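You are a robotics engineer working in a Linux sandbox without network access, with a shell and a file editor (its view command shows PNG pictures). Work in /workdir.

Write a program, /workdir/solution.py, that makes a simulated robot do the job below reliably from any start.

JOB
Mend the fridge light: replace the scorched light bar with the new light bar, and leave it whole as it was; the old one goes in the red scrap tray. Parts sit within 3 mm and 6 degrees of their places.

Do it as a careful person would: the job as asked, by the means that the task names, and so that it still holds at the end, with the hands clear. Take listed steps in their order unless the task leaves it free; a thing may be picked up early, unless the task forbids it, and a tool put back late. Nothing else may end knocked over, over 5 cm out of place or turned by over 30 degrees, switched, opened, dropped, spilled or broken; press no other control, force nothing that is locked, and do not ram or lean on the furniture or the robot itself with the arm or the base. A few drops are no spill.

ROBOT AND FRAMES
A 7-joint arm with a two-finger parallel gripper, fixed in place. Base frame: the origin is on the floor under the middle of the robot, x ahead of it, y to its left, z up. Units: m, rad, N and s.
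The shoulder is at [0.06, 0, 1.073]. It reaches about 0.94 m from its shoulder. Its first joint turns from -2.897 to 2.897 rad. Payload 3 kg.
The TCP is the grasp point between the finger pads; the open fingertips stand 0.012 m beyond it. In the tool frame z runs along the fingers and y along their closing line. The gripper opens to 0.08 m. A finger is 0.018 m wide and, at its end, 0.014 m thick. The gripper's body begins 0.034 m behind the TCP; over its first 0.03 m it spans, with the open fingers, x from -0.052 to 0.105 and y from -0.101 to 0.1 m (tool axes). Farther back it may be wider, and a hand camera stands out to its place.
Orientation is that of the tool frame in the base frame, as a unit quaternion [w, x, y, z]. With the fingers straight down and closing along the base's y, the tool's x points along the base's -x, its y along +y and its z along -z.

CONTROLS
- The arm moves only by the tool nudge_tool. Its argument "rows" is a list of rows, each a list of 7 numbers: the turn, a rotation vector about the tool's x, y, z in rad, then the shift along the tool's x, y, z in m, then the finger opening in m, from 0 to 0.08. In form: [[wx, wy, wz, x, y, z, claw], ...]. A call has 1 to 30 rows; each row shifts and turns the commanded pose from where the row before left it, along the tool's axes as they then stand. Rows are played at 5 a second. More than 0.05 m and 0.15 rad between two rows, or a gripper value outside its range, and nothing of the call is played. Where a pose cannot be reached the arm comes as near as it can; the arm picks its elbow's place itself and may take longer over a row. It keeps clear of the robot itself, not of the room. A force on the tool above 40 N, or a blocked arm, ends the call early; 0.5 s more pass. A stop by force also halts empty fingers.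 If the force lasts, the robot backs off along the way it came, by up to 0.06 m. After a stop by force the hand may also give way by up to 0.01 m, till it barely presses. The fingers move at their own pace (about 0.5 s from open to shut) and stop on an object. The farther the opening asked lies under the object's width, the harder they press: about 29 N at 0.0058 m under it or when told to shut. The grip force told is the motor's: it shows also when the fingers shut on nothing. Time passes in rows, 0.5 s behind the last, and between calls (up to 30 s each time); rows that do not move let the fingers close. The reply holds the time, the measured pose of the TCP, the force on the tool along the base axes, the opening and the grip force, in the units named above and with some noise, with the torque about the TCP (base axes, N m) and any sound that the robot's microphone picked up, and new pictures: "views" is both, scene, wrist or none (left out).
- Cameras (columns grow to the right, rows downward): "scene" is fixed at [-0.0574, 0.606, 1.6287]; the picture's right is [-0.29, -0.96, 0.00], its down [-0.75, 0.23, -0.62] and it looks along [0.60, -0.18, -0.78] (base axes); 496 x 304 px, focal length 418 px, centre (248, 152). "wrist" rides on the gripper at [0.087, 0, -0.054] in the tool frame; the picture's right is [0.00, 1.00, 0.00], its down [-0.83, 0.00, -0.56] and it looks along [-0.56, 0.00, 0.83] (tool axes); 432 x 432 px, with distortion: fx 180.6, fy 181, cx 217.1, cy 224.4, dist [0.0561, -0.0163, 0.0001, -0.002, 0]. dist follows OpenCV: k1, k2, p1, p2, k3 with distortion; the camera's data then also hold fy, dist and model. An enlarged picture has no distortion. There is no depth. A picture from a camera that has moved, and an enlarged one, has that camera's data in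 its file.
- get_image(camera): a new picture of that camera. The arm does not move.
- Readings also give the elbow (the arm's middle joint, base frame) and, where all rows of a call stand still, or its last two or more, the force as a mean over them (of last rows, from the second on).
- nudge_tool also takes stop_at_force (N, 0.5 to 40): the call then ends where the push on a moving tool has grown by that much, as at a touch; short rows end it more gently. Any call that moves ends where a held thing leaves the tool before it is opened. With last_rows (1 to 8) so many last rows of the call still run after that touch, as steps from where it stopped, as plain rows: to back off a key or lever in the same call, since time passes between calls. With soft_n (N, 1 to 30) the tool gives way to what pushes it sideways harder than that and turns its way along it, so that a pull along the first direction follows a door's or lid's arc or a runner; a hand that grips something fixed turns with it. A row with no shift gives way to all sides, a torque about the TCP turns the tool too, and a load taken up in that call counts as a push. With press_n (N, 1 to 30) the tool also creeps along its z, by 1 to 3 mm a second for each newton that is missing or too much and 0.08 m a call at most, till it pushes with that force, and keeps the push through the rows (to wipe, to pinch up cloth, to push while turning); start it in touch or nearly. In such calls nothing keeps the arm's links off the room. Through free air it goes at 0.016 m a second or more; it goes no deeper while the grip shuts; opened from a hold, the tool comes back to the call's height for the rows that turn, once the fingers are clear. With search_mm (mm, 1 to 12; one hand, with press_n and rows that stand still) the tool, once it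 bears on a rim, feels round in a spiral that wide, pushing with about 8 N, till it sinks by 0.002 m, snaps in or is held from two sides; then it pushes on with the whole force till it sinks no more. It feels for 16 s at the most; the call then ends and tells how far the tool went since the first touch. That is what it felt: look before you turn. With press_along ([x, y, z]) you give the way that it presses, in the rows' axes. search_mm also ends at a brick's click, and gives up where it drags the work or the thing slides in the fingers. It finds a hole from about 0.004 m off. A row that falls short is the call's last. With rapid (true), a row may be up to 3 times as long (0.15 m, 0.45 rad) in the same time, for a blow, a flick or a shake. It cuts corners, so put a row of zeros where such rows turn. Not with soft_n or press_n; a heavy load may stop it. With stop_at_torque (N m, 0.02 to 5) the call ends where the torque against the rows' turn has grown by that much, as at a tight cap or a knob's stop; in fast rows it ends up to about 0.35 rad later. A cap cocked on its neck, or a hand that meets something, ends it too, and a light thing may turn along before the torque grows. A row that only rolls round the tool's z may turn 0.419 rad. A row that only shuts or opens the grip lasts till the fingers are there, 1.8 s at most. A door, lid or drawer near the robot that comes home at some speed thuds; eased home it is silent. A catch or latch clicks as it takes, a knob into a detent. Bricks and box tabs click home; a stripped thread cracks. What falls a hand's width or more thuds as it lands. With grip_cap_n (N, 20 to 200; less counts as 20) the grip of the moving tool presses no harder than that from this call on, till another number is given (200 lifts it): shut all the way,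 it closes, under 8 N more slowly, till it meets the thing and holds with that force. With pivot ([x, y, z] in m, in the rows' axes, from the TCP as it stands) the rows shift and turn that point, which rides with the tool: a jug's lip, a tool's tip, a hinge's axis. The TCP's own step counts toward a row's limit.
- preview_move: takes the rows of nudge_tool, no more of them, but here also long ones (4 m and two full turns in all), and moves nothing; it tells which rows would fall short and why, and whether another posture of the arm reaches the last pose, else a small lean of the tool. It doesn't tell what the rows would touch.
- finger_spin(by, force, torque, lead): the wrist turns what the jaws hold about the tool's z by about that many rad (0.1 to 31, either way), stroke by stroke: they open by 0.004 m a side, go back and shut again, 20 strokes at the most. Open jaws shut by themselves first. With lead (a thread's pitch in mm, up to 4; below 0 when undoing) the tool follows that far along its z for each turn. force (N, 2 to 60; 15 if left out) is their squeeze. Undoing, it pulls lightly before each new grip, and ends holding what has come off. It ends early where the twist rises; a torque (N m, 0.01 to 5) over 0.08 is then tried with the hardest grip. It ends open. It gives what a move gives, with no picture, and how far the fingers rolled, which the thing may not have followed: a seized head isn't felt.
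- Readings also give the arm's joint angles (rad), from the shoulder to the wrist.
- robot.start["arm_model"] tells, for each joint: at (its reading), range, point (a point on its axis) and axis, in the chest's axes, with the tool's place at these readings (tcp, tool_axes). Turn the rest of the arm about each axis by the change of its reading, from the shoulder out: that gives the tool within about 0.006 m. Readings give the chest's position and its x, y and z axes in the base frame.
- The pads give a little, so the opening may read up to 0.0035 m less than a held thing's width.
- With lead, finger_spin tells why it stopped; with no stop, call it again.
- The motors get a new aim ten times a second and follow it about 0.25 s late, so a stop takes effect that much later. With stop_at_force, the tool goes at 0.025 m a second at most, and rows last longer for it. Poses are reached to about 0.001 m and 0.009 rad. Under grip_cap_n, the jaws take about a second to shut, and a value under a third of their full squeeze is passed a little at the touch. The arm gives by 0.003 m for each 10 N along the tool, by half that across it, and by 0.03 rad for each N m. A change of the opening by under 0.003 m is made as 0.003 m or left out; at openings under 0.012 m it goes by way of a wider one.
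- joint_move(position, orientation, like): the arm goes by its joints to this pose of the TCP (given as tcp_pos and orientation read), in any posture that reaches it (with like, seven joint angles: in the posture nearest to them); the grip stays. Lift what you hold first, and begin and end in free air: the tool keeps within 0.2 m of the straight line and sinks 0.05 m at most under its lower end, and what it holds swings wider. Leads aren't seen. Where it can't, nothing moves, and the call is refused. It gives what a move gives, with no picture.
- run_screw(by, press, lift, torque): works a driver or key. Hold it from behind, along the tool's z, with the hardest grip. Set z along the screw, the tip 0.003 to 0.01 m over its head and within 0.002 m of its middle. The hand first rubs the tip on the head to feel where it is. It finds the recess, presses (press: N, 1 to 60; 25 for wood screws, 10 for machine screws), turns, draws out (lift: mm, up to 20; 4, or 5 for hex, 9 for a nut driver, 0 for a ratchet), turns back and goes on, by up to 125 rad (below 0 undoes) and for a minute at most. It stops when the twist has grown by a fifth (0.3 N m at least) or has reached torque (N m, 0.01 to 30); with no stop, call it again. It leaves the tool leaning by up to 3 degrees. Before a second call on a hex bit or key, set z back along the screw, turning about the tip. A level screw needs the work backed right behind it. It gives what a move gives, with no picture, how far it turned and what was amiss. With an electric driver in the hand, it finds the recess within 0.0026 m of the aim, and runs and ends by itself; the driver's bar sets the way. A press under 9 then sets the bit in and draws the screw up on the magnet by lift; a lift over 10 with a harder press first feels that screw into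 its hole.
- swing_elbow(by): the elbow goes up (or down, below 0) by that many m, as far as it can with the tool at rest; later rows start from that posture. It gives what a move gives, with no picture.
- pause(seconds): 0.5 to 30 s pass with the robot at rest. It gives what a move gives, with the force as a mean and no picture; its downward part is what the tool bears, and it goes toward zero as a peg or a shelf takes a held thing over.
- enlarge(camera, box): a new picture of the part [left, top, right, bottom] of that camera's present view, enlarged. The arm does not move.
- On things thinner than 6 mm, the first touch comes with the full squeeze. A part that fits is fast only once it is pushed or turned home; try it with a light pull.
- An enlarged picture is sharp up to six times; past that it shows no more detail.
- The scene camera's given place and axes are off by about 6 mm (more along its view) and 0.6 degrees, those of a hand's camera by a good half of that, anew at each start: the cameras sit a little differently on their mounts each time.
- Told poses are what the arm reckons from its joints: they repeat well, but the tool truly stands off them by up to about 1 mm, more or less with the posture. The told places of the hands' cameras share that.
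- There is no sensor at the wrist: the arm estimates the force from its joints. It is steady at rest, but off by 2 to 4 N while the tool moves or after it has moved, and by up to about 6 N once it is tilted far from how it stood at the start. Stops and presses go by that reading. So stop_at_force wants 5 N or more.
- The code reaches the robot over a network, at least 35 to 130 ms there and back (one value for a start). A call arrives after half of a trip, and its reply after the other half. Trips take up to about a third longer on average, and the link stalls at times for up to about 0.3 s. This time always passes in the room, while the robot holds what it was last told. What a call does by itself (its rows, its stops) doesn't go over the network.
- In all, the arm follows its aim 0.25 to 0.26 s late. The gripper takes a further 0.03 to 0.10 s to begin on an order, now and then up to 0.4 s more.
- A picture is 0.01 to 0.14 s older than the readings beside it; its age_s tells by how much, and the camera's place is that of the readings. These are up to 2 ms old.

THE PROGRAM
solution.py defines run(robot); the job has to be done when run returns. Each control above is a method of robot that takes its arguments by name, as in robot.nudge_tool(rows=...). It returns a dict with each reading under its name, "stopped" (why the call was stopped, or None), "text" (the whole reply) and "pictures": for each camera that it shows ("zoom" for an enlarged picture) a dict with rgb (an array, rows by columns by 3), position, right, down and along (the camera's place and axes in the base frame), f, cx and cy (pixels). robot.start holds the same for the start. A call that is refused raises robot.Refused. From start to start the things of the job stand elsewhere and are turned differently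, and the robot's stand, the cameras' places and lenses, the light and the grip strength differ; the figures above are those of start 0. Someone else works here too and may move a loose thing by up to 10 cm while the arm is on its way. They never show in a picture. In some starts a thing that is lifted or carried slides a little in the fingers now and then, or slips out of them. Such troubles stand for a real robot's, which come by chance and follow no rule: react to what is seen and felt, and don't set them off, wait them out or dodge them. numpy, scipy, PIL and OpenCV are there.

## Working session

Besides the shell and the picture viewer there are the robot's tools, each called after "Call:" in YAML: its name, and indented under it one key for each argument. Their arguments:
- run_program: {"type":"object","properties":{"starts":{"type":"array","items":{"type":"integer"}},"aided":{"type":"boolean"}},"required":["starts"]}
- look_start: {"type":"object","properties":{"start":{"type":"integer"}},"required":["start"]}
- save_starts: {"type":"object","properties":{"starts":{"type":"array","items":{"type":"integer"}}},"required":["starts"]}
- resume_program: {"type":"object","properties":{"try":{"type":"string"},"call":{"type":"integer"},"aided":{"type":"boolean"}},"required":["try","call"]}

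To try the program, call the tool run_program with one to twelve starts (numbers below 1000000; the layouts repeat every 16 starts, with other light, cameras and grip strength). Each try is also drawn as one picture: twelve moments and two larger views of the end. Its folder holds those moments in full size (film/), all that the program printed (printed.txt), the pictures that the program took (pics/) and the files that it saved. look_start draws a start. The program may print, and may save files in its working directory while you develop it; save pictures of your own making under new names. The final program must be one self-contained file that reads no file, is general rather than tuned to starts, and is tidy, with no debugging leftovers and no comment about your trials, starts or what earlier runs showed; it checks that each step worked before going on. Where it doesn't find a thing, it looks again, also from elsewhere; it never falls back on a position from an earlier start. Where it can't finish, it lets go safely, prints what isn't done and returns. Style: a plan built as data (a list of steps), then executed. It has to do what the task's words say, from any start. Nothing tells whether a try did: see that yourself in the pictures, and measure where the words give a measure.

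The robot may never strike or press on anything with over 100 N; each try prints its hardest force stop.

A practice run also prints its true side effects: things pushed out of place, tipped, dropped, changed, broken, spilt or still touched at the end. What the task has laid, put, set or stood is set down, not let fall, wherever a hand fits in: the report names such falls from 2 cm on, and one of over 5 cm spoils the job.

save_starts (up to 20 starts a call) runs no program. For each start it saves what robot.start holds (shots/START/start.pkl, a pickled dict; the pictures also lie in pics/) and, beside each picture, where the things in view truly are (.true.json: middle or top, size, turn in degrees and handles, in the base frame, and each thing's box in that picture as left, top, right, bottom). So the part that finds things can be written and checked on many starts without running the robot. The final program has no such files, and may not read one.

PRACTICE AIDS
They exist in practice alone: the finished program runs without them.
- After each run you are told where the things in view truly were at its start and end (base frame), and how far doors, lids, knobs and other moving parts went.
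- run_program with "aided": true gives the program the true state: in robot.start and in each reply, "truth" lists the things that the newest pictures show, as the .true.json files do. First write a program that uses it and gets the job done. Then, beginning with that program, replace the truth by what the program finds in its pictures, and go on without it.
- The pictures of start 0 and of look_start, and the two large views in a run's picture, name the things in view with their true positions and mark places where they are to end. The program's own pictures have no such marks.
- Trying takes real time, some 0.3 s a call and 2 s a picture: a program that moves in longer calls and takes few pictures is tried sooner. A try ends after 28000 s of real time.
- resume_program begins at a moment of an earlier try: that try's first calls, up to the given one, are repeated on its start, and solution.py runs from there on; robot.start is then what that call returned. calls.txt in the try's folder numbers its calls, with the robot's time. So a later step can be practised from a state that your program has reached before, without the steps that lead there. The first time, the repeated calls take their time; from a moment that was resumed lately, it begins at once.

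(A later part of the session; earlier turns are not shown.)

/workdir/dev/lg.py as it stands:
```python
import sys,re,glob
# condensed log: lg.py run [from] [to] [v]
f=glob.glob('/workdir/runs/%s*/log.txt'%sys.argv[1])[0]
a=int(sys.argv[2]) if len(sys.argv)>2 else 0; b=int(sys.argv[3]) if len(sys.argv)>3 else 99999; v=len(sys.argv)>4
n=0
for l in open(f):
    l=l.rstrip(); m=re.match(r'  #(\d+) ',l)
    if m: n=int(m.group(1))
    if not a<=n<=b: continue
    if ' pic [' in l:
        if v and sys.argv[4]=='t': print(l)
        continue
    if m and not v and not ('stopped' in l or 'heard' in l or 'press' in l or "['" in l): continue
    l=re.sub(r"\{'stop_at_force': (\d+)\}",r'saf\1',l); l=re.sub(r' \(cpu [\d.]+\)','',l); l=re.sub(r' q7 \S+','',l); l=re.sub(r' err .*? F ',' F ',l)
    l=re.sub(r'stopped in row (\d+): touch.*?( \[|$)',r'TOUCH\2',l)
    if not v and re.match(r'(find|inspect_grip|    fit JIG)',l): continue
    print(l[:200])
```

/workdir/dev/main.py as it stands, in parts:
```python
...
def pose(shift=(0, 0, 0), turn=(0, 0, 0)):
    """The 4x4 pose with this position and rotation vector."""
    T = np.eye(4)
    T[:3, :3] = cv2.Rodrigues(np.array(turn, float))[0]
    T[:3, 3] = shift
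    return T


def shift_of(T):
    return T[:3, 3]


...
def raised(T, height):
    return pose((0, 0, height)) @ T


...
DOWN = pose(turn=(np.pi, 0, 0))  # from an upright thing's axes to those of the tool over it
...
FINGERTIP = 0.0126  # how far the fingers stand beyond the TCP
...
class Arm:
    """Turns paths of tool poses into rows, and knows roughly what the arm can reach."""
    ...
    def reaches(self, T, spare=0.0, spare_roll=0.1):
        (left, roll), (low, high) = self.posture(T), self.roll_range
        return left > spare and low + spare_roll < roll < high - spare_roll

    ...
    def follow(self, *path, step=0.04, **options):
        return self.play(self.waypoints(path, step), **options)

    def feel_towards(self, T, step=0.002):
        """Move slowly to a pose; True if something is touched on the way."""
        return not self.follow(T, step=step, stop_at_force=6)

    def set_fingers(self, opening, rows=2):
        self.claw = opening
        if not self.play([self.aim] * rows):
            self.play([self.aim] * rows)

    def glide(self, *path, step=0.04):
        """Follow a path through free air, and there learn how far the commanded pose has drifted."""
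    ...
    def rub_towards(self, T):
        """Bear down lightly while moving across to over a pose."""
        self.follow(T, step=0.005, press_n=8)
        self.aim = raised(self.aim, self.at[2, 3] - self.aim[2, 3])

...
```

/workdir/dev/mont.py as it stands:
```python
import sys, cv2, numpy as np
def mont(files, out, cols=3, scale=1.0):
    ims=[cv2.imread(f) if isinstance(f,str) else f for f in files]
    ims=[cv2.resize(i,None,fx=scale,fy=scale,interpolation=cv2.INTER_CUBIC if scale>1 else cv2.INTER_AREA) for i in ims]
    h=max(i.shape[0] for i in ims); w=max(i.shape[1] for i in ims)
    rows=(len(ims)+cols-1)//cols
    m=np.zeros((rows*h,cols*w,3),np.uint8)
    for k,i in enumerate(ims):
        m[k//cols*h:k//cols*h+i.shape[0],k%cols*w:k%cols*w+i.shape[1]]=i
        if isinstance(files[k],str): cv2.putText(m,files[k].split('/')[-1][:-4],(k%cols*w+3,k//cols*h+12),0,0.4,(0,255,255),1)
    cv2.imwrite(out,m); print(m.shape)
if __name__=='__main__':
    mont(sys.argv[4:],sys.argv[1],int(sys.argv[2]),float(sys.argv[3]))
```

Call:
run_program:
  starts: [0,2,4,5,7,8,11,14]
  aided: true

```text
start 0: the program ran to its end; ended at 452 s after 257 calls; force stops 0; side effects: none; picture: runs/027_start0/film.png
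truly, at the start (base frame, m): new light bar middle [0.74, 0.565, 0.746], turned 85.0 degrees; reflector middle [0.414, 0.626, 0.792], turned -45.0 degrees; diffuser middle [0.414, 0.626, 0.802], turned -45.0 degrees; push clip middle [0.374, 0.665, 0.804], turned -45.0 degrees; push clip middle [0.453, 0.586, 0.804], turned -45.0 degrees; light cover middle [0.414, 0.626, 0.795], turned -45.0 degrees; red scrap tray top [0.502, 0.373, 0.744], turned -63.0 degrees; scrap tray middle [0.502, 0.373, 0.752], turned -63.0 degrees
truly, at the end (base frame, m): new light bar middle [0.414, 0.626, 0.78], turned 135.0 degrees; reflector middle [0.414, 0.627, 0.792], turned -45.0 degrees; diffuser middle [0.414, 0.627, 0.802], turned -45.0 degrees; push clip middle [0.374, 0.665, 0.804], turned -45.0 degrees; push clip middle [0.453, 0.586, 0.804], turned -44.0 degrees; light cover middle [0.414, 0.626, 0.795], turned -45.0 degrees; scorched light bar middle [0.503, 0.373, 0.75], turned -63.0 degrees; red scrap tray top [0.503, 0.373, 0.744], turned -63.0 degrees; scrap tray middle [0.503, 0.373, 0.752], turned -63.0 degrees; leaflet middle [0.581, 0.82, 0.873], turned -32.0 degrees
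calls 257 pics 56 ['the arm was stopped on its way', 'the arm was stopped on its way', 'the arm was stopped on its way', 'the arm was stopped on its way']

start 2: the program ran to its end; ended at 390 s after 175 calls; force stops 3, the hardest at 60 N; side effects: none; picture: runs/027_start2/film.png
truly, at the start (base frame, m): new light bar middle [0.551, 0.542, 0.746], turned 44.0 degrees; reflector middle [0.343, 0.626, 0.792], turned -45.0 degrees; diffuser middle [0.343, 0.626, 0.802], turned -45.0 degrees; push clip middle [0.303, 0.665, 0.804], turned -45.0 degrees; push clip middle [0.383, 0.586, 0.804], turned -45.0 degrees; light cover middle [0.343, 0.626, 0.795], turned -45.0 degrees; scorched light bar middle [0.343, 0.626, 0.78], turned -45.0 degrees; red scrap tray top [0.473, 0.373, 0.744], turned -34.0 degrees; scrap tray middle [0.473, 0.373, 0.752], turned -34.0 degrees
truly, at the end (base frame, m): new light bar middle [0.551, 0.542, 0.746], turned 44.0 degrees; reflector middle [0.343, 0.626, 0.792], turned -45.0 degrees; diffuser middle [0.129, 0.761, 0.746], turned -46.0 degrees; push clip middle [0.322, 0.647, 0.793], turned -52.0 degrees; push clip middle [0.103, 0.668, 0.747], turned -44.0 degrees; light cover middle [0.247, 0.528, 0.761], turned -45.0 degrees; scorched light bar middle [0.342, 0.626, 0.78], turned -45.0 degrees; red scrap tray top [0.473, 0.373, 0.744], turned -34.0 degrees; scrap tray middle [0.473, 0.373, 0.752], turned -34.0 degrees
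Stopped: gave up on the second clip: the second clip is not in the hand.
Not done: pull the second clip; lift the reflector off; lay the scorched bar in the scrap tray; set the new bar on the pins; put the reflector back; push the second clip home; push the first clip home; put the diffuser back; snap the cover on.
calls 175 pics 47 ['the arm was stopped on its way', 'the arm was stopped on its way', 'the second clip is not in the hand', 'the arm was stopped on its way', 'the second clip is not in the hand', 'the second clip is not in the hand', 'the second clip is not in the hand', 'the second clip is not in the hand', 'the second clip is not in the hand', 'the second clip is not in the hand', 'gave up on the second clip: the second clip is not in the hand']

start 4: the program ran to its end; ended at 420 s after 260 calls; force stops 0; side effects: rw cover on the floor; picture: runs/027_start4/film.png
truly, at the start (base frame, m): new light bar middle [0.63, 0.587, 0.746], turned -90.0 degrees; reflector middle [0.272, 0.697, 0.792], turned -45.0 degrees; diffuser middle [0.272, 0.697, 0.802], turned -45.0 degrees; push clip middle [0.233, 0.736, 0.804], turned -45.0 degrees; push clip middle [0.312, 0.657, 0.804], turned -45.0 degrees; light cover middle [0.272, 0.697, 0.795], turned -45.0 degrees; scorched light bar middle [0.272, 0.697, 0.78], turned -45.0 degrees; red scrap tray top [0.43, 0.522, 0.744], turned 100.0 degrees
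truly, at the end (base frame, m): new light bar middle [0.272, 0.697, 0.78], turned -45.0 degrees; reflector middle [0.272, 0.697, 0.792], turned -45.0 degrees; diffuser middle [0.272, 0.697, 0.802], turned -45.0 degrees; push clip middle [0.233, 0.736, 0.804], turned -46.0 degrees; push clip middle [0.312, 0.657, 0.804], turned -26.0 degrees; scorched light bar middle [0.43, 0.522, 0.75], turned -80.0 degrees; red scrap tray top [0.43, 0.522, 0.744], turned 100.0 degrees; scrap tray middle [0.43, 0.522, 0.752], turned 100.0 degrees
Stopped: could not find the cover.
Not done: snap the cover on.
calls 260 pics 83 ['the arm was stopped on its way', 'the arm was stopped on its way', 'could not find the cover']

start 5: the program ran to its end; ended at 563 s after 291 calls; force stops 0; side effects: none; picture: runs/027_start5/film.png
truly, at the start (base frame, m): new light bar middle [0.424, 0.517, 0.746], turned -80.0 degrees; reflector middle [0.272, 0.626, 0.792], turned -45.0 degrees; diffuser middle [0.272, 0.626, 0.802], turned -45.0 degrees; push clip middle [0.233, 0.665, 0.804], turned -45.0 degrees; push clip middle [0.312, 0.586, 0.804], turned -45.0 degrees; light cover middle [0.272, 0.626, 0.795], turned -45.0 degrees; scorched light bar middle [0.272, 0.626, 0.78], turned -45.0 degrees; red scrap tray top [0.296, 0.381, 0.744], turned -48.0 degrees; scrap tray middle [0.296, 0.381, 0.752], turned -48.0 degrees
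truly, at the end (base frame, m): new light bar middle [0.272, 0.627, 0.78], turned -45.0 degrees; reflector middle [0.272, 0.626, 0.792], turned -45.0 degrees; diffuser middle [0.272, 0.626, 0.802], turned -45.0 degrees; push clip middle [0.233, 0.665, 0.804], turned -113.0 degrees; push clip middle [0.312, 0.586, 0.804], turned -46.0 degrees; light cover middle [0.272, 0.626, 0.795], turned -45.0 degrees; scorched light bar middle [0.295, 0.381, 0.75], turned -48.0 degrees; red scrap tray top [0.296, 0.381, 0.744], turned -48.0 degrees; scrap tray middle [0.296, 0.381, 0.752], turned -48.0 degrees
calls 291 pics 76 ['the arm was stopped on its way', 'the diffuser cannot be reached', 'the arm was stopped on its way', 'the arm was stopped on its way', 'the arm was stopped on its way']

start 7: the program ran to its end; ended at 617 s after 305 calls; force stops 0; side effects: none; picture: runs/027_start7/film.png
truly, at the start (base frame, m): new light bar middle [0.442, 0.546, 0.746], turned -31.0 degrees; reflector middle [0.131, 0.626, 0.792], turned -45.0 degrees; diffuser middle [0.131, 0.626, 0.802], turned -45.0 degrees; push clip middle [0.091, 0.665, 0.804], turned -45.0 degrees; push clip middle [0.17, 0.586, 0.804], turned -45.0 degrees; light cover middle [0.131, 0.626, 0.795], turned -45.0 degrees; scorched light bar middle [0.131, 0.626, 0.78], turned -45.0 degrees; red scrap tray top [0.276, 0.409, 0.744], turned -30.0 degrees; scrap tray middle [0.276, 0.409, 0.752], turned -30.0 degrees
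truly, at the end (base frame, m): new light bar middle [0.131, 0.626, 0.78], turned -45.0 degrees; reflector middle [0.131, 0.626, 0.792], turned 135.0 degrees; diffuser middle [0.131, 0.626, 0.802], turned -45.0 degrees; push clip middle [0.091, 0.665, 0.804], turned 125.0 degrees; push clip middle [0.17, 0.586, 0.804], turned -41.0 degrees; light cover middle [0.131, 0.626, 0.795], turned -45.0 degrees; scorched light bar middle [0.277, 0.409, 0.75], turned -30.0 degrees; red scrap tray top [0.276, 0.409, 0.744], turned -30.0 degrees; scrap tray middle [0.276, 0.409, 0.752], turned -30.0 degrees
calls 305 pics 78 ['the arm was stopped on its way', 'the arm was stopped on its way', 'the arm was stopped on its way', 'the reflector cannot be reached', 'the arm was stopped on its way', 'the arm was stopped on its way']

start 8: the program ran to its end; ended at 417 s after 258 calls; force stops 0; side effects: none; picture: runs/027_start8/film.png
truly, at the start (base frame, m): new light bar middle [0.43, 0.579, 0.746], turned 43.0 degrees; reflector middle [0.131, 0.626, 0.792], turned -45.0 degrees; diffuser middle [0.131, 0.626, 0.802], turned -45.0 degrees; push clip middle [0.091, 0.665, 0.804], turned -45.0 degrees; push clip middle [0.17, 0.586, 0.804], turned -45.0 degrees; light cover middle [0.131, 0.626, 0.795], turned -45.0 degrees; scorched light bar middle [0.131, 0.626, 0.78], turned -45.0 degrees; red scrap tray top [0.27, 0.483, 0.744], turned -147.0 degrees; scrap tray middle [0.27, 0.483, 0.752], turned -147.0 degrees
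truly, at the end (base frame, m): new light bar middle [0.131, 0.625, 0.78], turned -46.0 degrees; reflector middle [0.131, 0.626, 0.792], turned -45.0 degrees; diffuser middle [0.131, 0.626, 0.802], turned -45.0 degrees; push clip middle [0.091, 0.665, 0.804], turned -155.0 degrees; push clip middle [0.17, 0.586, 0.804], turned -45.0 degrees; light cover middle [0.131, 0.626, 0.795], turned -45.0 degrees; scorched light bar middle [0.27, 0.483, 0.75], turned 33.0 degrees; red scrap tray top [0.27, 0.483, 0.744], turned -147.0 degrees; scrap tray middle [0.27, 0.483, 0.752], turned -147.0 degrees; leaflet middle [0.27, 0.85, 0.873], turned -31.0 degrees
calls 258 pics 54 ['the arm was stopped on its way', 'the arm was stopped on its way', 'the arm was stopped on its way', 'the arm was stopped on its way']

start 11: the program ran to its end; ended at 287 s after 148 calls; force stops 0; side effects: none; picture: runs/027_start11/film.png
truly, at the start (base frame, m): new light bar middle [0.717, 0.165, 0.746], turned -167.0 degrees; reflector middle [0.485, 0.5, 0.792], turned -90.0 degrees; diffuser middle [0.485, 0.5, 0.802], turned -90.0 degrees; push clip middle [0.485, 0.556, 0.804], turned -90.0 degrees; push clip middle [0.485, 0.444, 0.804], turned -90.0 degrees; light cover middle [0.485, 0.5, 0.795], turned -90.0 degrees; scorched light bar middle [0.485, 0.5, 0.78], turned -90.0 degrees; red scrap tray top [0.364, 0.325, 0.744], turned -75.0 degrees; scrap tray middle [0.364, 0.325, 0.752], turned -75.0 degrees
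truly, at the end (base frame, m): 
Stopped: gave up on the first clip: the first clip is not in the hand.
Not done: pull the first clip; pull the second clip; lift the reflector off; lay the scorched bar in the scrap tray; set the new bar on the pins; put the reflector back; push the second clip home; push the first clip home; put the diffuser back; snap the cover on.
calls 148 pics 43 ['the arm was stopped on its way', 'the arm was stopped on its way', 'the arm was stopped on its way', 'the first clip is not in the hand', 'the first clip is not in the hand', 'the first clip is not in the hand', 'the first clip is not in the hand', 'the first clip is not in the hand', 'the first clip is not in the hand', 'the first clip is not in the hand', 'the first clip is not in the hand', 'gave up on the first clip: the first clip is not in the hand']

start 14: the program ran to its end; ended at 339 s after 203 calls; force stops 0; side effects: none; picture: runs/027_start14/film.png
truly, at the start (base frame, m): new light bar middle [0.497, 0.573, 0.746], turned -5.0 degrees; reflector middle [0.307, 0.661, 0.792], turned -45.0 degrees; diffuser middle [0.307, 0.661, 0.802], turned -45.0 degrees; push clip middle [0.268, 0.701, 0.804], turned -45.0 degrees; push clip middle [0.347, 0.622, 0.804], turned -45.0 degrees; light cover middle [0.307, 0.661, 0.795], turned -45.0 degrees; red scrap tray top [0.424, 0.384, 0.744], turned -84.0 degrees; scrap tray middle [0.424, 0.384, 0.752], turned -84.0 degrees
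truly, at the end (base frame, m): new light bar middle [0.307, 0.662, 0.78], turned -45.0 degrees; reflector middle [0.308, 0.661, 0.792], turned -45.0 degrees; diffuser middle [0.308, 0.661, 0.802], turned -45.0 degrees; push clip middle [0.268, 0.701, 0.804], turned -44.0 degrees; push clip middle [0.347, 0.622, 0.804], turned -46.0 degrees; light cover middle [0.307, 0.661, 0.795], turned -45.0 degrees; scorched light bar middle [0.424, 0.385, 0.75], turned -84.0 degrees; red scrap tray top [0.424, 0.384, 0.744], turned -84.0 degrees; scrap tray middle [0.424, 0.384, 0.752], turned -84.0 degrees
calls 203 pics 46
```

```bash
cd /workdir && python3 dev/lg.py 027_start2 | grep -v "sup 0.[0-3]\|matches\|LEAFLET" | sed -n '/DROP second/,$p' | cut -c1-190 | head -42; echo ------; python3 dev/lg.py 027_start11 | grep -v "sup 0.[0-3]\|matches\|LEAFLET" | sed -n '/DROP first/,$p' | cut -c1-190 | head -30; echo -----; python3 dev/lg.py 027_start4 | grep -B6 -A3 "DROP cover" | cut -c1-190
```

```text
DROP second clip -21.3 18.3 77.6 | -0 0 0
!! Setback the arm was stopped on its way
hunt
    fit LYING_CLIP sup 0.47  at 15.8 246.1 218.3 | -25 15 1302  moved 1.6 4.7 3.9 | -16 22 522
    fit CLIP sup 0.54  at -30.9 -1.5 58.6 | 25 -25 780  moved -1.7 1.7 -0.4 | 13 -31 -0
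    fit UPTURNED_CLIP sup 0.43  at -32.6 -2.0 58.2 | 98 61 780  moved -3.3 2.6 -0.7 | 112 19 -0
    fit CLIP sup 0.49  at -22.6 0.9 57.1 | 20 -9 781  moved 7.5 -4.1 -1.7 | 1 16 0
    fit LYING_CLIP sup 0.75  at -25.8 1.1 52.1 | 55 53 -2166  moved 5.2 -1.8 -6.6 | 38 18 -2947
pick second clip
  #96 t184.2 n5  at -25.3 -10.8 74.5 | -21 -623 -628  F [3.8, 0.9, 3.1] w0.0/0 g30 stopped in row 1: the force on the tool passed its limit at
!! Setback the second clip is not in the hand
hunt
  #100 t191.1 n21  at -24.8 -11.2 322.3 | -21 -623 -628  F [1.0, 1.2, -0.2] w79.6/80 g0  ['out of reach, approached as far as the arm can: row 6 (row 6: the arm is stretched; short by 0.009 
  #101 t192.3 n0 {'by': 0.2} at -25.0 -11.6 321.8 | -21 -623 -626  F [0.0, 1.1, -0.8] w79.6/-1 g0  ['out of reach, approached as far as the arm can: row 1']
!! Setback the arm was stopped on its way
hunt
    fit CLIP sup 0.62  at -30.1 -1.7 57.1 | -4 19 781  moved 0.3 1.1 0.4 | 4 18 0
    fit UPTURNED_CLIP sup 0.63  at -29.8 -2.9 57.0 | -6 41 780  moved -0.3 0.0 0.2 | 10 39 0
    fit LYING_CLIP sup 0.67  at -30.2 -3.1 56.6 | -9 -19 -1419  moved -0.8 0.2 -0.2 | -18 -17 -2199
    fit CLIP sup 0.68  at -31.9 0.5 57.8 | -13 -30 -1419  moved -3.7 -1.1 1.3 | 3 -10 0
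    fit UPTURNED_CLIP sup 0.76  at -31.7 0.1 56.7 | -5 -57 -1418  moved -3.4 -1.0 0.2 | 25 -23 -0
    fit LYING_CLIP sup 0.76  at -31.6 -1.1 55.0 | -126 173 1305  moved -2.2 -1.1 -1.5 | -246 76 2719
pick second clip
  #110 t221.8 n5  at -31.9 3.0 75.0 | -42 -30 152  F [0.6, -0.1, -1.5] w15.1/0 g39 stopped in row 1: the force on the tool passed its limit at
  #111 t222.4 n5  at -31.8 2.8 75.4 | -42 -30 152  F [0.7, 1.3, -1.3] w0.0/0 g30 stopped in row 1: the held thing left the tool; the commande
!! Setback the second clip is not in the hand
hunt
    fit CLIP sup 0.46  at -27.1 -3.6 56.2 | 19 20 781  moved -0.9 -0.0 -0.4 | 24 11 -0
    fit UPTURNED_CLIP sup 0.54  at -26.7 -4.6 56.1 | 19 14 781  moved -1.3 -1.1 -0.6 | 22 5 -0
    fit LYING_CLIP sup 0.53  at -26.6 -4.5 56.1 | -20 6 1856  moved -1.2 -1.0 -0.6 | -15 12 1075
    fit LYING_CLIP sup 0.60  at -22.1 0.8 51.8 | -38 -35 -122  moved 7.1 0.6 -4.3 | -69 -33 -902
pick second clip
  #122 t252.3 n5  at -20.3 13.8 76.4 | 840 126 2854  F [3.0, 4.1, -3.4] w8.1/0 g39 stopped in row 1: the force on the tool passed its limit at
!! Setback the second clip is not in the hand
hunt
    fit CLIP sup 0.63  at -28.1 -4.4 56.5 | -1 1 781  moved -0.2 -0.0 -0.2 | -1 2 0
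    fit UPTURNED_CLIP sup 0.59  at -27.7 -5.4 56.2 | 1 3 781  moved -0.6 -1.0 -0.4 | 2 3 0
    fit LYING_CLIP sup 0.42  at -29.0 -5.4 56.3 | -0 -4 1307  moved -1.6 -0.1 -0.4 | -2 -3 526
    fit CLIP sup 0.84  at -25.3 0.4 52.2 | -56 11 780  moved 5.4 1.4 -4.3 | -46 29 0
    fit UPTURNED_CLIP sup 0.66  at -23.9 0.2 52.6 | -61 60 780  moved 6.3 0.3 -3.8 | -32 75 0
    fit LYING_CLIP sup 0.95  at -23.4 0.6 53.5 | 28 -57 -3133  moved 6.8 0.3 -3.0 | -5 50 2369
pick second clip
------
DROP first clip 21.9 -20.3 77.7 | 0 0 -1
!! Setback the arm was stopped on its way
hunt
    fit CLIP sup 0.49  at 29.2 -4.9 56.6 | 10 -28 1570  moved -0.9 -0.2 -0.1 | -12 -24 -0
    fit LYING_CLIP sup 0.55  at 29.9 -4.4 56.3 | -7 2 3121  moved -0.4 -0.9 -0.4 | -3 5 1551
    fit CLIP sup 0.82  at 30.6 -0.6 54.4 | -100 -68 3119  moved -0.6 -3.8 -1.9 | -46 59 0
    fit UPTURNED_CLIP sup 0.83  at 31.5 -0.4 53.8 | -101 -95 3119  moved -1.6 -4.0 -2.5 | -63 60 -0
    fit LYING_CLIP sup 0.78  at 32.9 -1.1 56.1 | -20 -43 -5  moved -3.0 -3.3 -0.2 | -60 28 -3126
pick first clip
!! Setback the first clip is not in the hand
hunt
    fit CLIP sup 0.51  at 29.0 -4.6 56.2 | 10 36 1570  moved -1.7 -0.7 -0.5 | 29 17 0
    fit UPTURNED_CLIP sup 0.51  at 29.8 -5.3 56.1 | 15 28 1570  moved -2.4 -1.6 -0.6 | 28 9 0
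    fit LYING_CLIP sup 0.57  at 30.4 -3.7 56.1 | -31 -20 3138  moved -0.8 -2.1 -0.6 | -25 6 1568
    fit CLIP sup 0.91  at 31.5 -0.9 51.5 | -8 32 -3  moved 1.0 2.7 -4.7 | -21 51 0
    fit UPTURNED_CLIP sup 0.86  at 31.6 -0.8 50.4 | 4 94 -3  moved 1.1 2.8 -5.7 | -8 113 -0
    fit LYING_CLIP sup 0.76  at 34.0 -0.8 53.1 | 48 -2 3141  moved 3.6 2.8 -3.1 | -79 -17 -3137
pick first clip
!! Setback the first clip is not in the hand
hunt
    fit CLIP sup 0.56  at 29.7 -4.5 56.4 | 4 7 1570  moved -1.4 -0.6 -0.2 | 7 2 0
    fit UPTURNED_CLIP sup 0.46  at 30.4 -5.3 56.2 | 13 10 1570  moved -2.2 -1.3 -0.5 | 15 -1 0
    fit LYING_CLIP sup 0.58  at 30.6 -3.9 56.2 | 50 -8 -3139  moved -0.8 -1.5 -0.4 | -21 29 1573
    fit CLIP sup 0.86  at 30.6 -1.3 54.1 | 111 34 -3137  moved 0.0 -2.7 -2.1 | -27 39 0
    fit UPTURNED_CLIP sup 0.89  at 31.3 -1.2 52.9 | 107 43 -3137  moved -0.6 -2.7 -3.3 | -32 36 0
    fit LYING_CLIP sup 0.76  at 32.8 -1.6 55.7 | -24 -19 -2  moved -2.2 -2.3 -0.5 | -21 -30 3138
pick first clip
!! Setback the first clip is not in the hand
hunt
    fit CLIP sup 0.49  at 29.6 -4.1 56.3 | 11 15 1570  moved -1.0 -0.6 -0.4 | 16 2 0
-----
    fit DIFFUSER sup 1.00  at -0.3 0.0 56.0 | -0 -0 1  moved 0.2 0.4 0.0 | -0 -0 -0
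move cover seat
    fit COVER sup 1.00  at -0.3 -137.2 0.2 | -0 2 -0  moved 0.2 -0.0 -0.4 | -0 0 -1
pick cover
   grip -0.5 0.1 32.5 | 0 0 0
fit
DROP cover 0.2 -137.3 64.9 | -0 1 0
  #218 t354.9 n3  at -0.5 -137.2 110.7 | 0 4 1  F [2.0, 0.6, 1.6] w62.4/62 g0  ['heard: thud']
  #219 t356.5 n3  at -0.5 -137.3 110.6 | -1 2 1  F [2.1, 0.4, 1.6] w0.0/0 g32  ['heard: thud']
!! Setback the arm was stopped on its way
```

```bash
cd /workdir && python3 dev/lg.py 027_start11 50 95 t | grep "pic\|pick\|grip\|#.*t[0-9]" | sed "s/('[^p][^)]*) *//g" | cut -c1-230 | tail -32; python3 dev/lg.py 027_start2 85 125 t | grep "pic" | sed "s/('[^p][^)]*) *//g" | cut -c1-200 | tail; python3 dev/mont.py pics/m1.png 3 1 $(ls runs/027_start11/fit/*_UPTURNED_CLIP.jpg | sed -n '1p;3p;5p') $(ls runs/027_start2/fit/*LYING_CLIP.jpg | sed -n '3p;5p;8p')
```

```text
  #67 t110.8 n2  at 4.5 -30.7 93.5 | -1 1 -4  F [1.2, -0.4, -0.7] w36.1/36 g0
  #68 t114.8 n17  at 81.9 -92.9 360.4 | 77 207 -670  F [0.2, 0.6, -0.5] w79.8/80 g0
  #69 pic [0, 0, 432, 432]
  #70 pic [163, 134, 235, 206]
  #71 t122.7 n18  at 29.6 -5.0 127.8 | 112 -305 -38  F [0.2, -1.3, 0.2] w47.9/48 g0
  #72 pic [188, 215, 260, 287]
pick first clip
  #73 t125.3 n7  at 29.1 -1.6 121.7 | 47 -64 -16  F [0.4, 0.2, 0.9] w47.9/48 g0
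  #74 t128.1 n11 saf6 at 30.1 -1.1 69.2 | 45 -65 -16  F [0.4, 0.4, 2.3] w47.9/48 g0
  #75 t129.8 n5  at 29.4 -1.5 69.4 | 47 -64 -16  F [0.7, 0.1, 1.9] w31.9/0 g38
  #76 t130.8 n2  at 29.4 -1.6 69.3 | 47 -64 -16  F [0.7, 0.1, 1.5] w36.1/36 g0
  #77 t132.1 n4  at 29.2 -1.8 121.4 | 47 -64 -16  F [-0.1, 0.6, -0.5] w36.1/36 g0
  #78 t136.1 n17  at 104.0 -67.4 360.5 | 78 212 -731  F [0.0, 0.0, -0.3] w79.4/80 g0
  #79 pic [0, 0, 432, 432]
  #80 pic [181, 134, 253, 206]
  #81 t145.8 n17  at 29.9 -3.8 127.3 | 131 275 16  F [1.8, -0.2, -0.5] w47.5/48 g0
  #82 pic [192, 178, 264, 250]
pick first clip
  #83 t148.3 n7  at 32.1 -1.1 118.0 | -7 33 -1  F [0.9, 0.6, 0.6] w47.5/48 g0
  #84 t151.1 n11 saf6 at 31.6 -1.0 67.1 | -6 34 -4  F [-0.1, 0.8, 0.2] w47.5/48 g0
  #85 t152.8 n5  at 31.7 -0.7 67.0 | -11 31 -2  F [-0.1, -0.2, -0.1] w32.7/0 g38
  #86 t153.8 n2  at 31.8 -0.7 67.0 | -11 31 -2  F [-0.3, -0.3, -0.1] w35.7/36 g0
  #87 t155.1 n4  at 31.9 -1.8 118.8 | -11 31 -2  F [-0.9, 0.5, -0.6] w35.7/36 g0
  #88 t159.3 n18  at 105.3 -68.0 360.4 | 83 210 -736  F [1.7, 1.9, -1.1] w79.8/80 g0
  #89 pic [0, 0, 432, 432]
  #90 pic [182, 135, 254, 207]
  #91 t169.0 n19  at 28.9 -3.8 127.9 | 115 -231 -9  F [0.1, 0.6, -0.7] w47.9/48 g0
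  #92 pic [189, 209, 261, 281]
pick first clip
  #93 t171.5 n6  at 29.6 -1.5 119.9 | 34 -71 8  F [1.6, 1.2, 1.0] w47.9/48 g0
  #94 t174.3 n11 saf6 at 30.1 -1.7 68.2 | 33 -69 6  F [0.5, -0.3, 0.5] w47.9/48 g0
  #95 t176.2 n5  at 30.3 -1.5 68.1 | 27 -67 1  F [0.7, -0.4, -0.3] w32.3/0 g38
  #93 pic [186, 196, 258, 268] ('push clip', [0.324, 0.645, 0.799], -39.0, 43) ('push clip', [0.103, 0.668, 0.747], -44.0, 0) 
pick second clip
  #103 pic [0, 0, 432, 432] ('push clip', [0.321, 0.648, 0.799], -68.0, 44) ('push clip', [0.103, 0.668, 0.747], -44.0, 0) 
  #104 pic [182, 136, 254, 208] ('push clip', [0.321, 0.648, 0.799], -68.0, 44) ('push clip', [0.103, 0.668, 0.747], -44.0, 0) 
  #106 pic [178, 245, 250, 317] ('push clip', [0.321, 0.648, 0.799], -68.0, 44) ('push clip', [0.103, 0.668, 0.747], -44.0, 0) 
pick second clip
  #115 pic [0, 0, 432, 432] ('push clip', [0.323, 0.646, 0.793], -67.0, 0) ('push clip', [0.103, 0.668, 0.747], -44.0, 0) 
  #116 pic [181, 132, 253, 204] ('push clip', [0.323, 0.646, 0.793], -67.0, 0) ('push clip', [0.103, 0.668, 0.747], -44.0, 0) 
  #118 pic [186, 192, 258, 264] ('push clip', [0.323, 0.646, 0.793], -67.0, 0) ('push clip', [0.103, 0.668, 0.747], -44.0, 0) 
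pick second clip
(864, 1296, 3)
```

View /workdir/pics/m1.png

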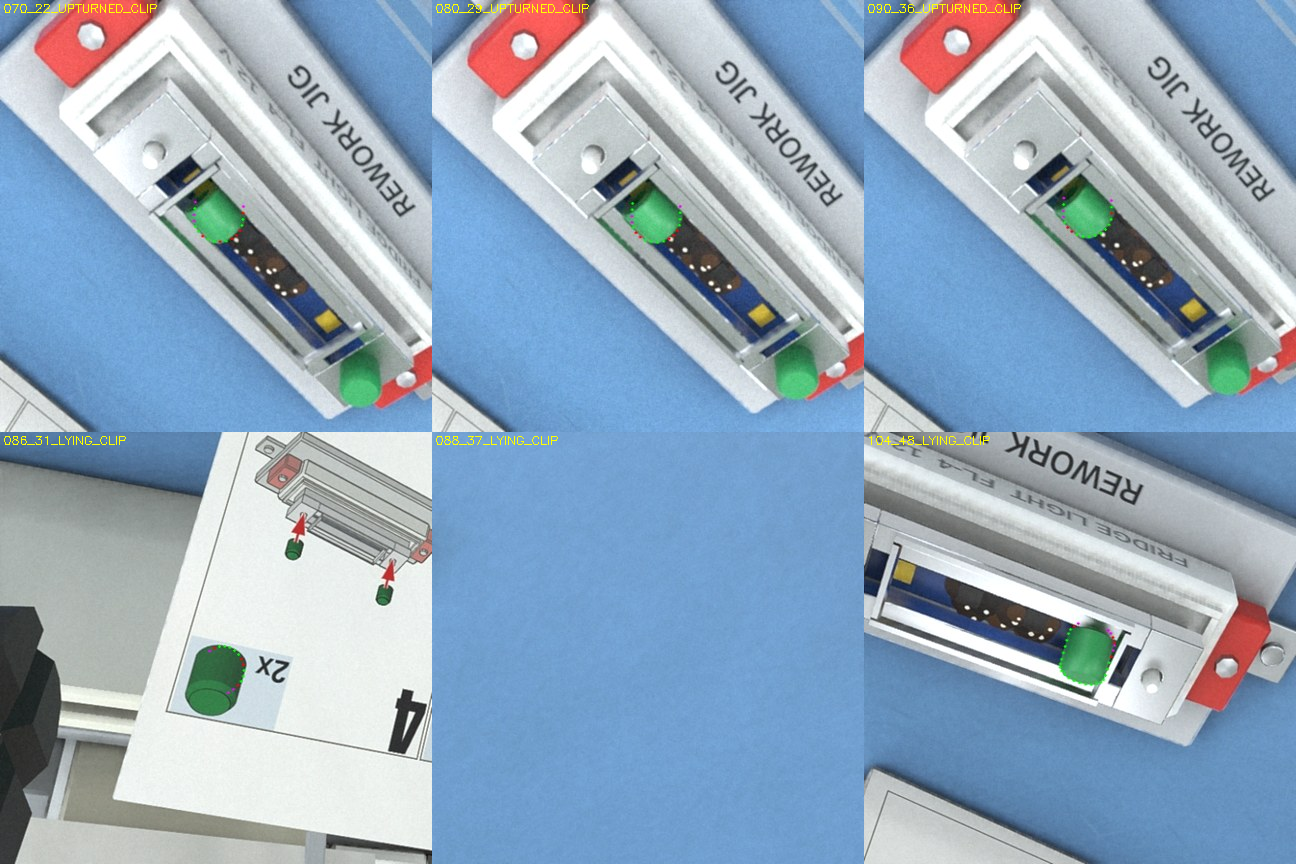

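```bash
cd /workdir && grep -h "correction" runs/027_start11/log.txt runs/027_start2/log.txt; cat > dev/slot.sh <<'X'
#!/bin/bash
# slot.sh "jig6" x turn
(cat dev/main.py; cat <<E

def run(robot):
    np.set_printoptions(precision=1, suppress=True)
    v = np.array([$1]) / 1000; J = pose(v[:3], v[3:])
    arm = Arm(robot); arm.claw = 0.024
    def P(z, x=$2): return J @ pose((x, 0, z + FINGERTIP), (0, 0, $3)) @ DOWN
    def show(tag): print(tag, shift_of(inv(J) @ arm.at) * 1000 - (0, 0, 12.6), arm.reading['force'], arm.width, (arm.reading.get('stopped') or '')[:50], arm.reading.get('heard'))
    arm.glide(P(0.11)); arm.glide(P(0.075)); show('over')
    arm.feel_towards(P(0.054)); show('touch')
    arm.follow(raised(arm.aim, 0.0007)); show('eased')
    arm.set_fingers(0.0, rows=5); show('shut')
    arm.follow(raised(arm.aim, 0.016), step=0.003); show('up')
    arm.follow(raised(arm.aim, 0.03), step=0.01); show('up')
    robot.get_image(camera='wrist')
E
) > solution.py
X
chmod +x dev/slot.sh; dev/slot.sh "$(grep -h correction runs/027_start11/log.txt | sed 's/.*jig //; s/ | / /; s/ /,/g')" 0.030 0; tail -14 solution.py | head -3
```

```text
   correction -0.7 0.8 3.5 | -0 3 -3 jig 484.6 500.0 738.8 | 0 0 -1570
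   correction -1.5 0.4 1.9 | 1 -7 2 jig 343.4 625.8 740.2 | 0 0 -780

def run(robot):
    np.set_printoptions(precision=1, suppress=True)
```

Call:
resume_program:
  try: "027_start11"
  call: 72

```text
start 11: the program ran to its end; ended at 133 s after 8 calls; force stops 0; side effects: none; picture: runs/028_start11/film.png
truly, at the start (base frame, m): new light bar middle [0.717, 0.165, 0.746], turned -167.0 degrees; reflector middle [0.485, 0.5, 0.792], turned -90.0 degrees; diffuser middle [0.485, 0.5, 0.802], turned -90.0 degrees; push clip middle [0.485, 0.556, 0.804], turned -90.0 degrees; push clip middle [0.485, 0.444, 0.804], turned -90.0 degrees; light cover middle [0.485, 0.5, 0.795], turned -90.0 degrees; scorched light bar middle [0.485, 0.5, 0.78], turned -90.0 degrees; red scrap tray top [0.364, 0.325, 0.744], turned -75.0 degrees; scrap tray middle [0.364, 0.325, 0.752], turned -75.0 degrees
truly, at the end (base frame, m): 
over [29.3 -0.  75.4] [0.0, 0.4, 0.1] 0.0239  None
touch [29.9  0.5 59. ] [-0.2, 1.5, 1.3] 0.0239 stopped in row 10: the force on the tool changed b None
eased [30.   0.5 60. ] [0.0, 1.2, -0.5] 0.0239  None
shut [29.2  0.3 61.6] [0.3, 1.5, 4.0] 0.0  None
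up [30.1 -0.1 75.6] [0.3, 0.1, -0.6] 0.0  None
up [ 30.    0.3 106.2] [1.4, 1.2, -1.7] 0.0  None
```

```bash
cd /workdir && cat > dev/slot.sh <<'X'
#!/bin/bash
# slot.sh run x
J=$(grep -h correction runs/$1/log.txt | sed 's/.*jig //; s/ | / /; s/ /,/g')
(cat dev/main.py; cat <<E

def run(robot):
    np.set_printoptions(precision=1, suppress=True)
    v = np.array([$J]) / 1000; J = pose(v[:3], v[3:])
    arm = Arm(robot); arm.claw = 0.0
    def P(z, x, t): return J @ pose((x, 0, z + FINGERTIP), (0, 0, t)) @ DOWN
    def show(tag): print(tag, shift_of(inv(J) @ arm.at) * 1000 - (0, 0, 12.6), arm.reading['force'], arm.width, (arm.reading.get('stopped') or '')[:50], arm.reading.get('heard'))
    t = np.pi / 2 if arm.reaches(P(0.06, 0, np.pi / 2)) else -np.pi / 2
    arm.glide(P(0.11, $2, t)); arm.glide(P(0.075, $2, t)); show('over')
    arm.feel_towards(P(0.054, $2, t)); show('touch')
    arm.rub_towards(pose(J[:3, 0] * -$2) @ arm.aim); show('rubbed')
    arm.glide(P(0.08, 0, t)); arm.set_fingers(0.045)
    robot.get_image(camera='wrist')
    arm.feel_towards(P(0.052, 0, t)); show('touch')
    arm.set_fingers(0.0, rows=5); show('shut')
    arm.follow(raised(arm.aim, 0.016), step=0.003); show('up')
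    arm.follow(raised(arm.aim, 0.03), step=0.01); show('up')
    robot.get_image(camera='wrist')
E
) > solution.py
X
dev/slot.sh 027_start11 0.030
```

```text
(no output)
```

Call:
resume_program:
  try: "027_start11"
  call: 72

```text
start 11: the program ran to its end; ended at 142 s after 12 calls; force stops 0; side effects: rw clip1 is still touched; picture: runs/029_start11/film.png
truly, at the start (base frame, m): new light bar middle [0.717, 0.165, 0.746], turned -167.0 degrees; reflector middle [0.485, 0.5, 0.792], turned -90.0 degrees; diffuser middle [0.485, 0.5, 0.802], turned -90.0 degrees; push clip middle [0.485, 0.556, 0.804], turned -90.0 degrees; push clip middle [0.485, 0.444, 0.804], turned -90.0 degrees; light cover middle [0.485, 0.5, 0.795], turned -90.0 degrees; scorched light bar middle [0.485, 0.5, 0.78], turned -90.0 degrees; red scrap tray top [0.364, 0.325, 0.744], turned -75.0 degrees; scrap tray middle [0.364, 0.325, 0.752], turned -75.0 degrees
truly, at the end (base frame, m): 
over [29.4 -0.  75. ] [1.2, 1.1, 0.9] 0.0  None
touch [29.9  0.2 61.9] [0.4, 1.2, 1.1] 0.0 stopped in row 10: the force on the tool changed b None
rubbed [-1.3 -0.1 64.5] [1.5, 1.6, 7.3] 0.0  None
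touch [ 0.6  0.3 55.7] [-0.1, 0.4, 1.3] 0.0448 stopped in row 13: the force on the tool changed b None
shut [ 0.6  0.2 55.9] [-0.1, 0.5, 1.0] 0.0141  None
up [ 0.2  0.2 71.4] [0.4, 0.4, -2.1] 0.0141  None
up [  0.3   0.3 101.6] [-0.2, 0.9, -1.1] 0.0141  None
```

```bash
cd /workdir && dev/slot.sh 027_start2 -0.028
```

```text
(no output)
```

Call:
resume_program:
  try: "027_start2"
  call: 116

```text
start 2: the program ran to its end; ended at 253 s after 12 calls; force stops 2, the hardest at 60 N; side effects: rw clip0 is still touched; picture: runs/030_start2/film.png
truly, at the start (base frame, m): new light bar middle [0.551, 0.542, 0.746], turned 44.0 degrees; reflector middle [0.343, 0.626, 0.792], turned -45.0 degrees; diffuser middle [0.343, 0.626, 0.802], turned -45.0 degrees; push clip middle [0.303, 0.665, 0.804], turned -45.0 degrees; push clip middle [0.383, 0.586, 0.804], turned -45.0 degrees; light cover middle [0.343, 0.626, 0.795], turned -45.0 degrees; scorched light bar middle [0.343, 0.626, 0.78], turned -45.0 degrees; red scrap tray top [0.473, 0.373, 0.744], turned -34.0 degrees; scrap tray middle [0.473, 0.373, 0.752], turned -34.0 degrees
truly, at the end (base frame, m): new light bar middle [0.551, 0.542, 0.746], turned 44.0 degrees; reflector middle [0.343, 0.626, 0.792], turned -45.0 degrees; diffuser middle [0.129, 0.761, 0.746], turned -46.0 degrees; push clip middle [0.343, 0.626, 0.839], turned -64.0 degrees; push clip middle [0.103, 0.668, 0.747], turned -44.0 degrees; light cover middle [0.247, 0.528, 0.761], turned -45.0 degrees; scorched light bar middle [0.343, 0.626, 0.78], turned -45.0 degrees; red scrap tray top [0.473, 0.373, 0.744], turned -34.0 degrees; leaflet middle [0.39, 0.919, 0.873], turned -53.0 degrees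; scrap tray middle [0.473, 0.373, 0.752], turned -34.0 degrees
over [-28.2  -0.1  74.7] [0.5, -0.3, -1.0] 0.0  None
touch [-28.4   0.3  60.5] [0.5, 0.1, 1.8] 0.0 stopped in row 11: the force on the tool changed b None
rubbed [-2.9 -0.2 60.4] [-3.7, 2.5, 7.1] 0.0  None
touch [-0.3  0.8 55.4] [-0.1, 0.6, -0.4] 0.0451 stopped in row 12: the force on the tool changed b None
shut [-0.2  0.9 55.5] [0.4, 0.7, -0.8] 0.0145  None
up [ 0.   0.7 71.9] [0.3, 1.5, -1.9] 0.0145  None
up [  0.    0.7 101.5] [-1.0, 0.5, -2.3] 0.0145  None
```

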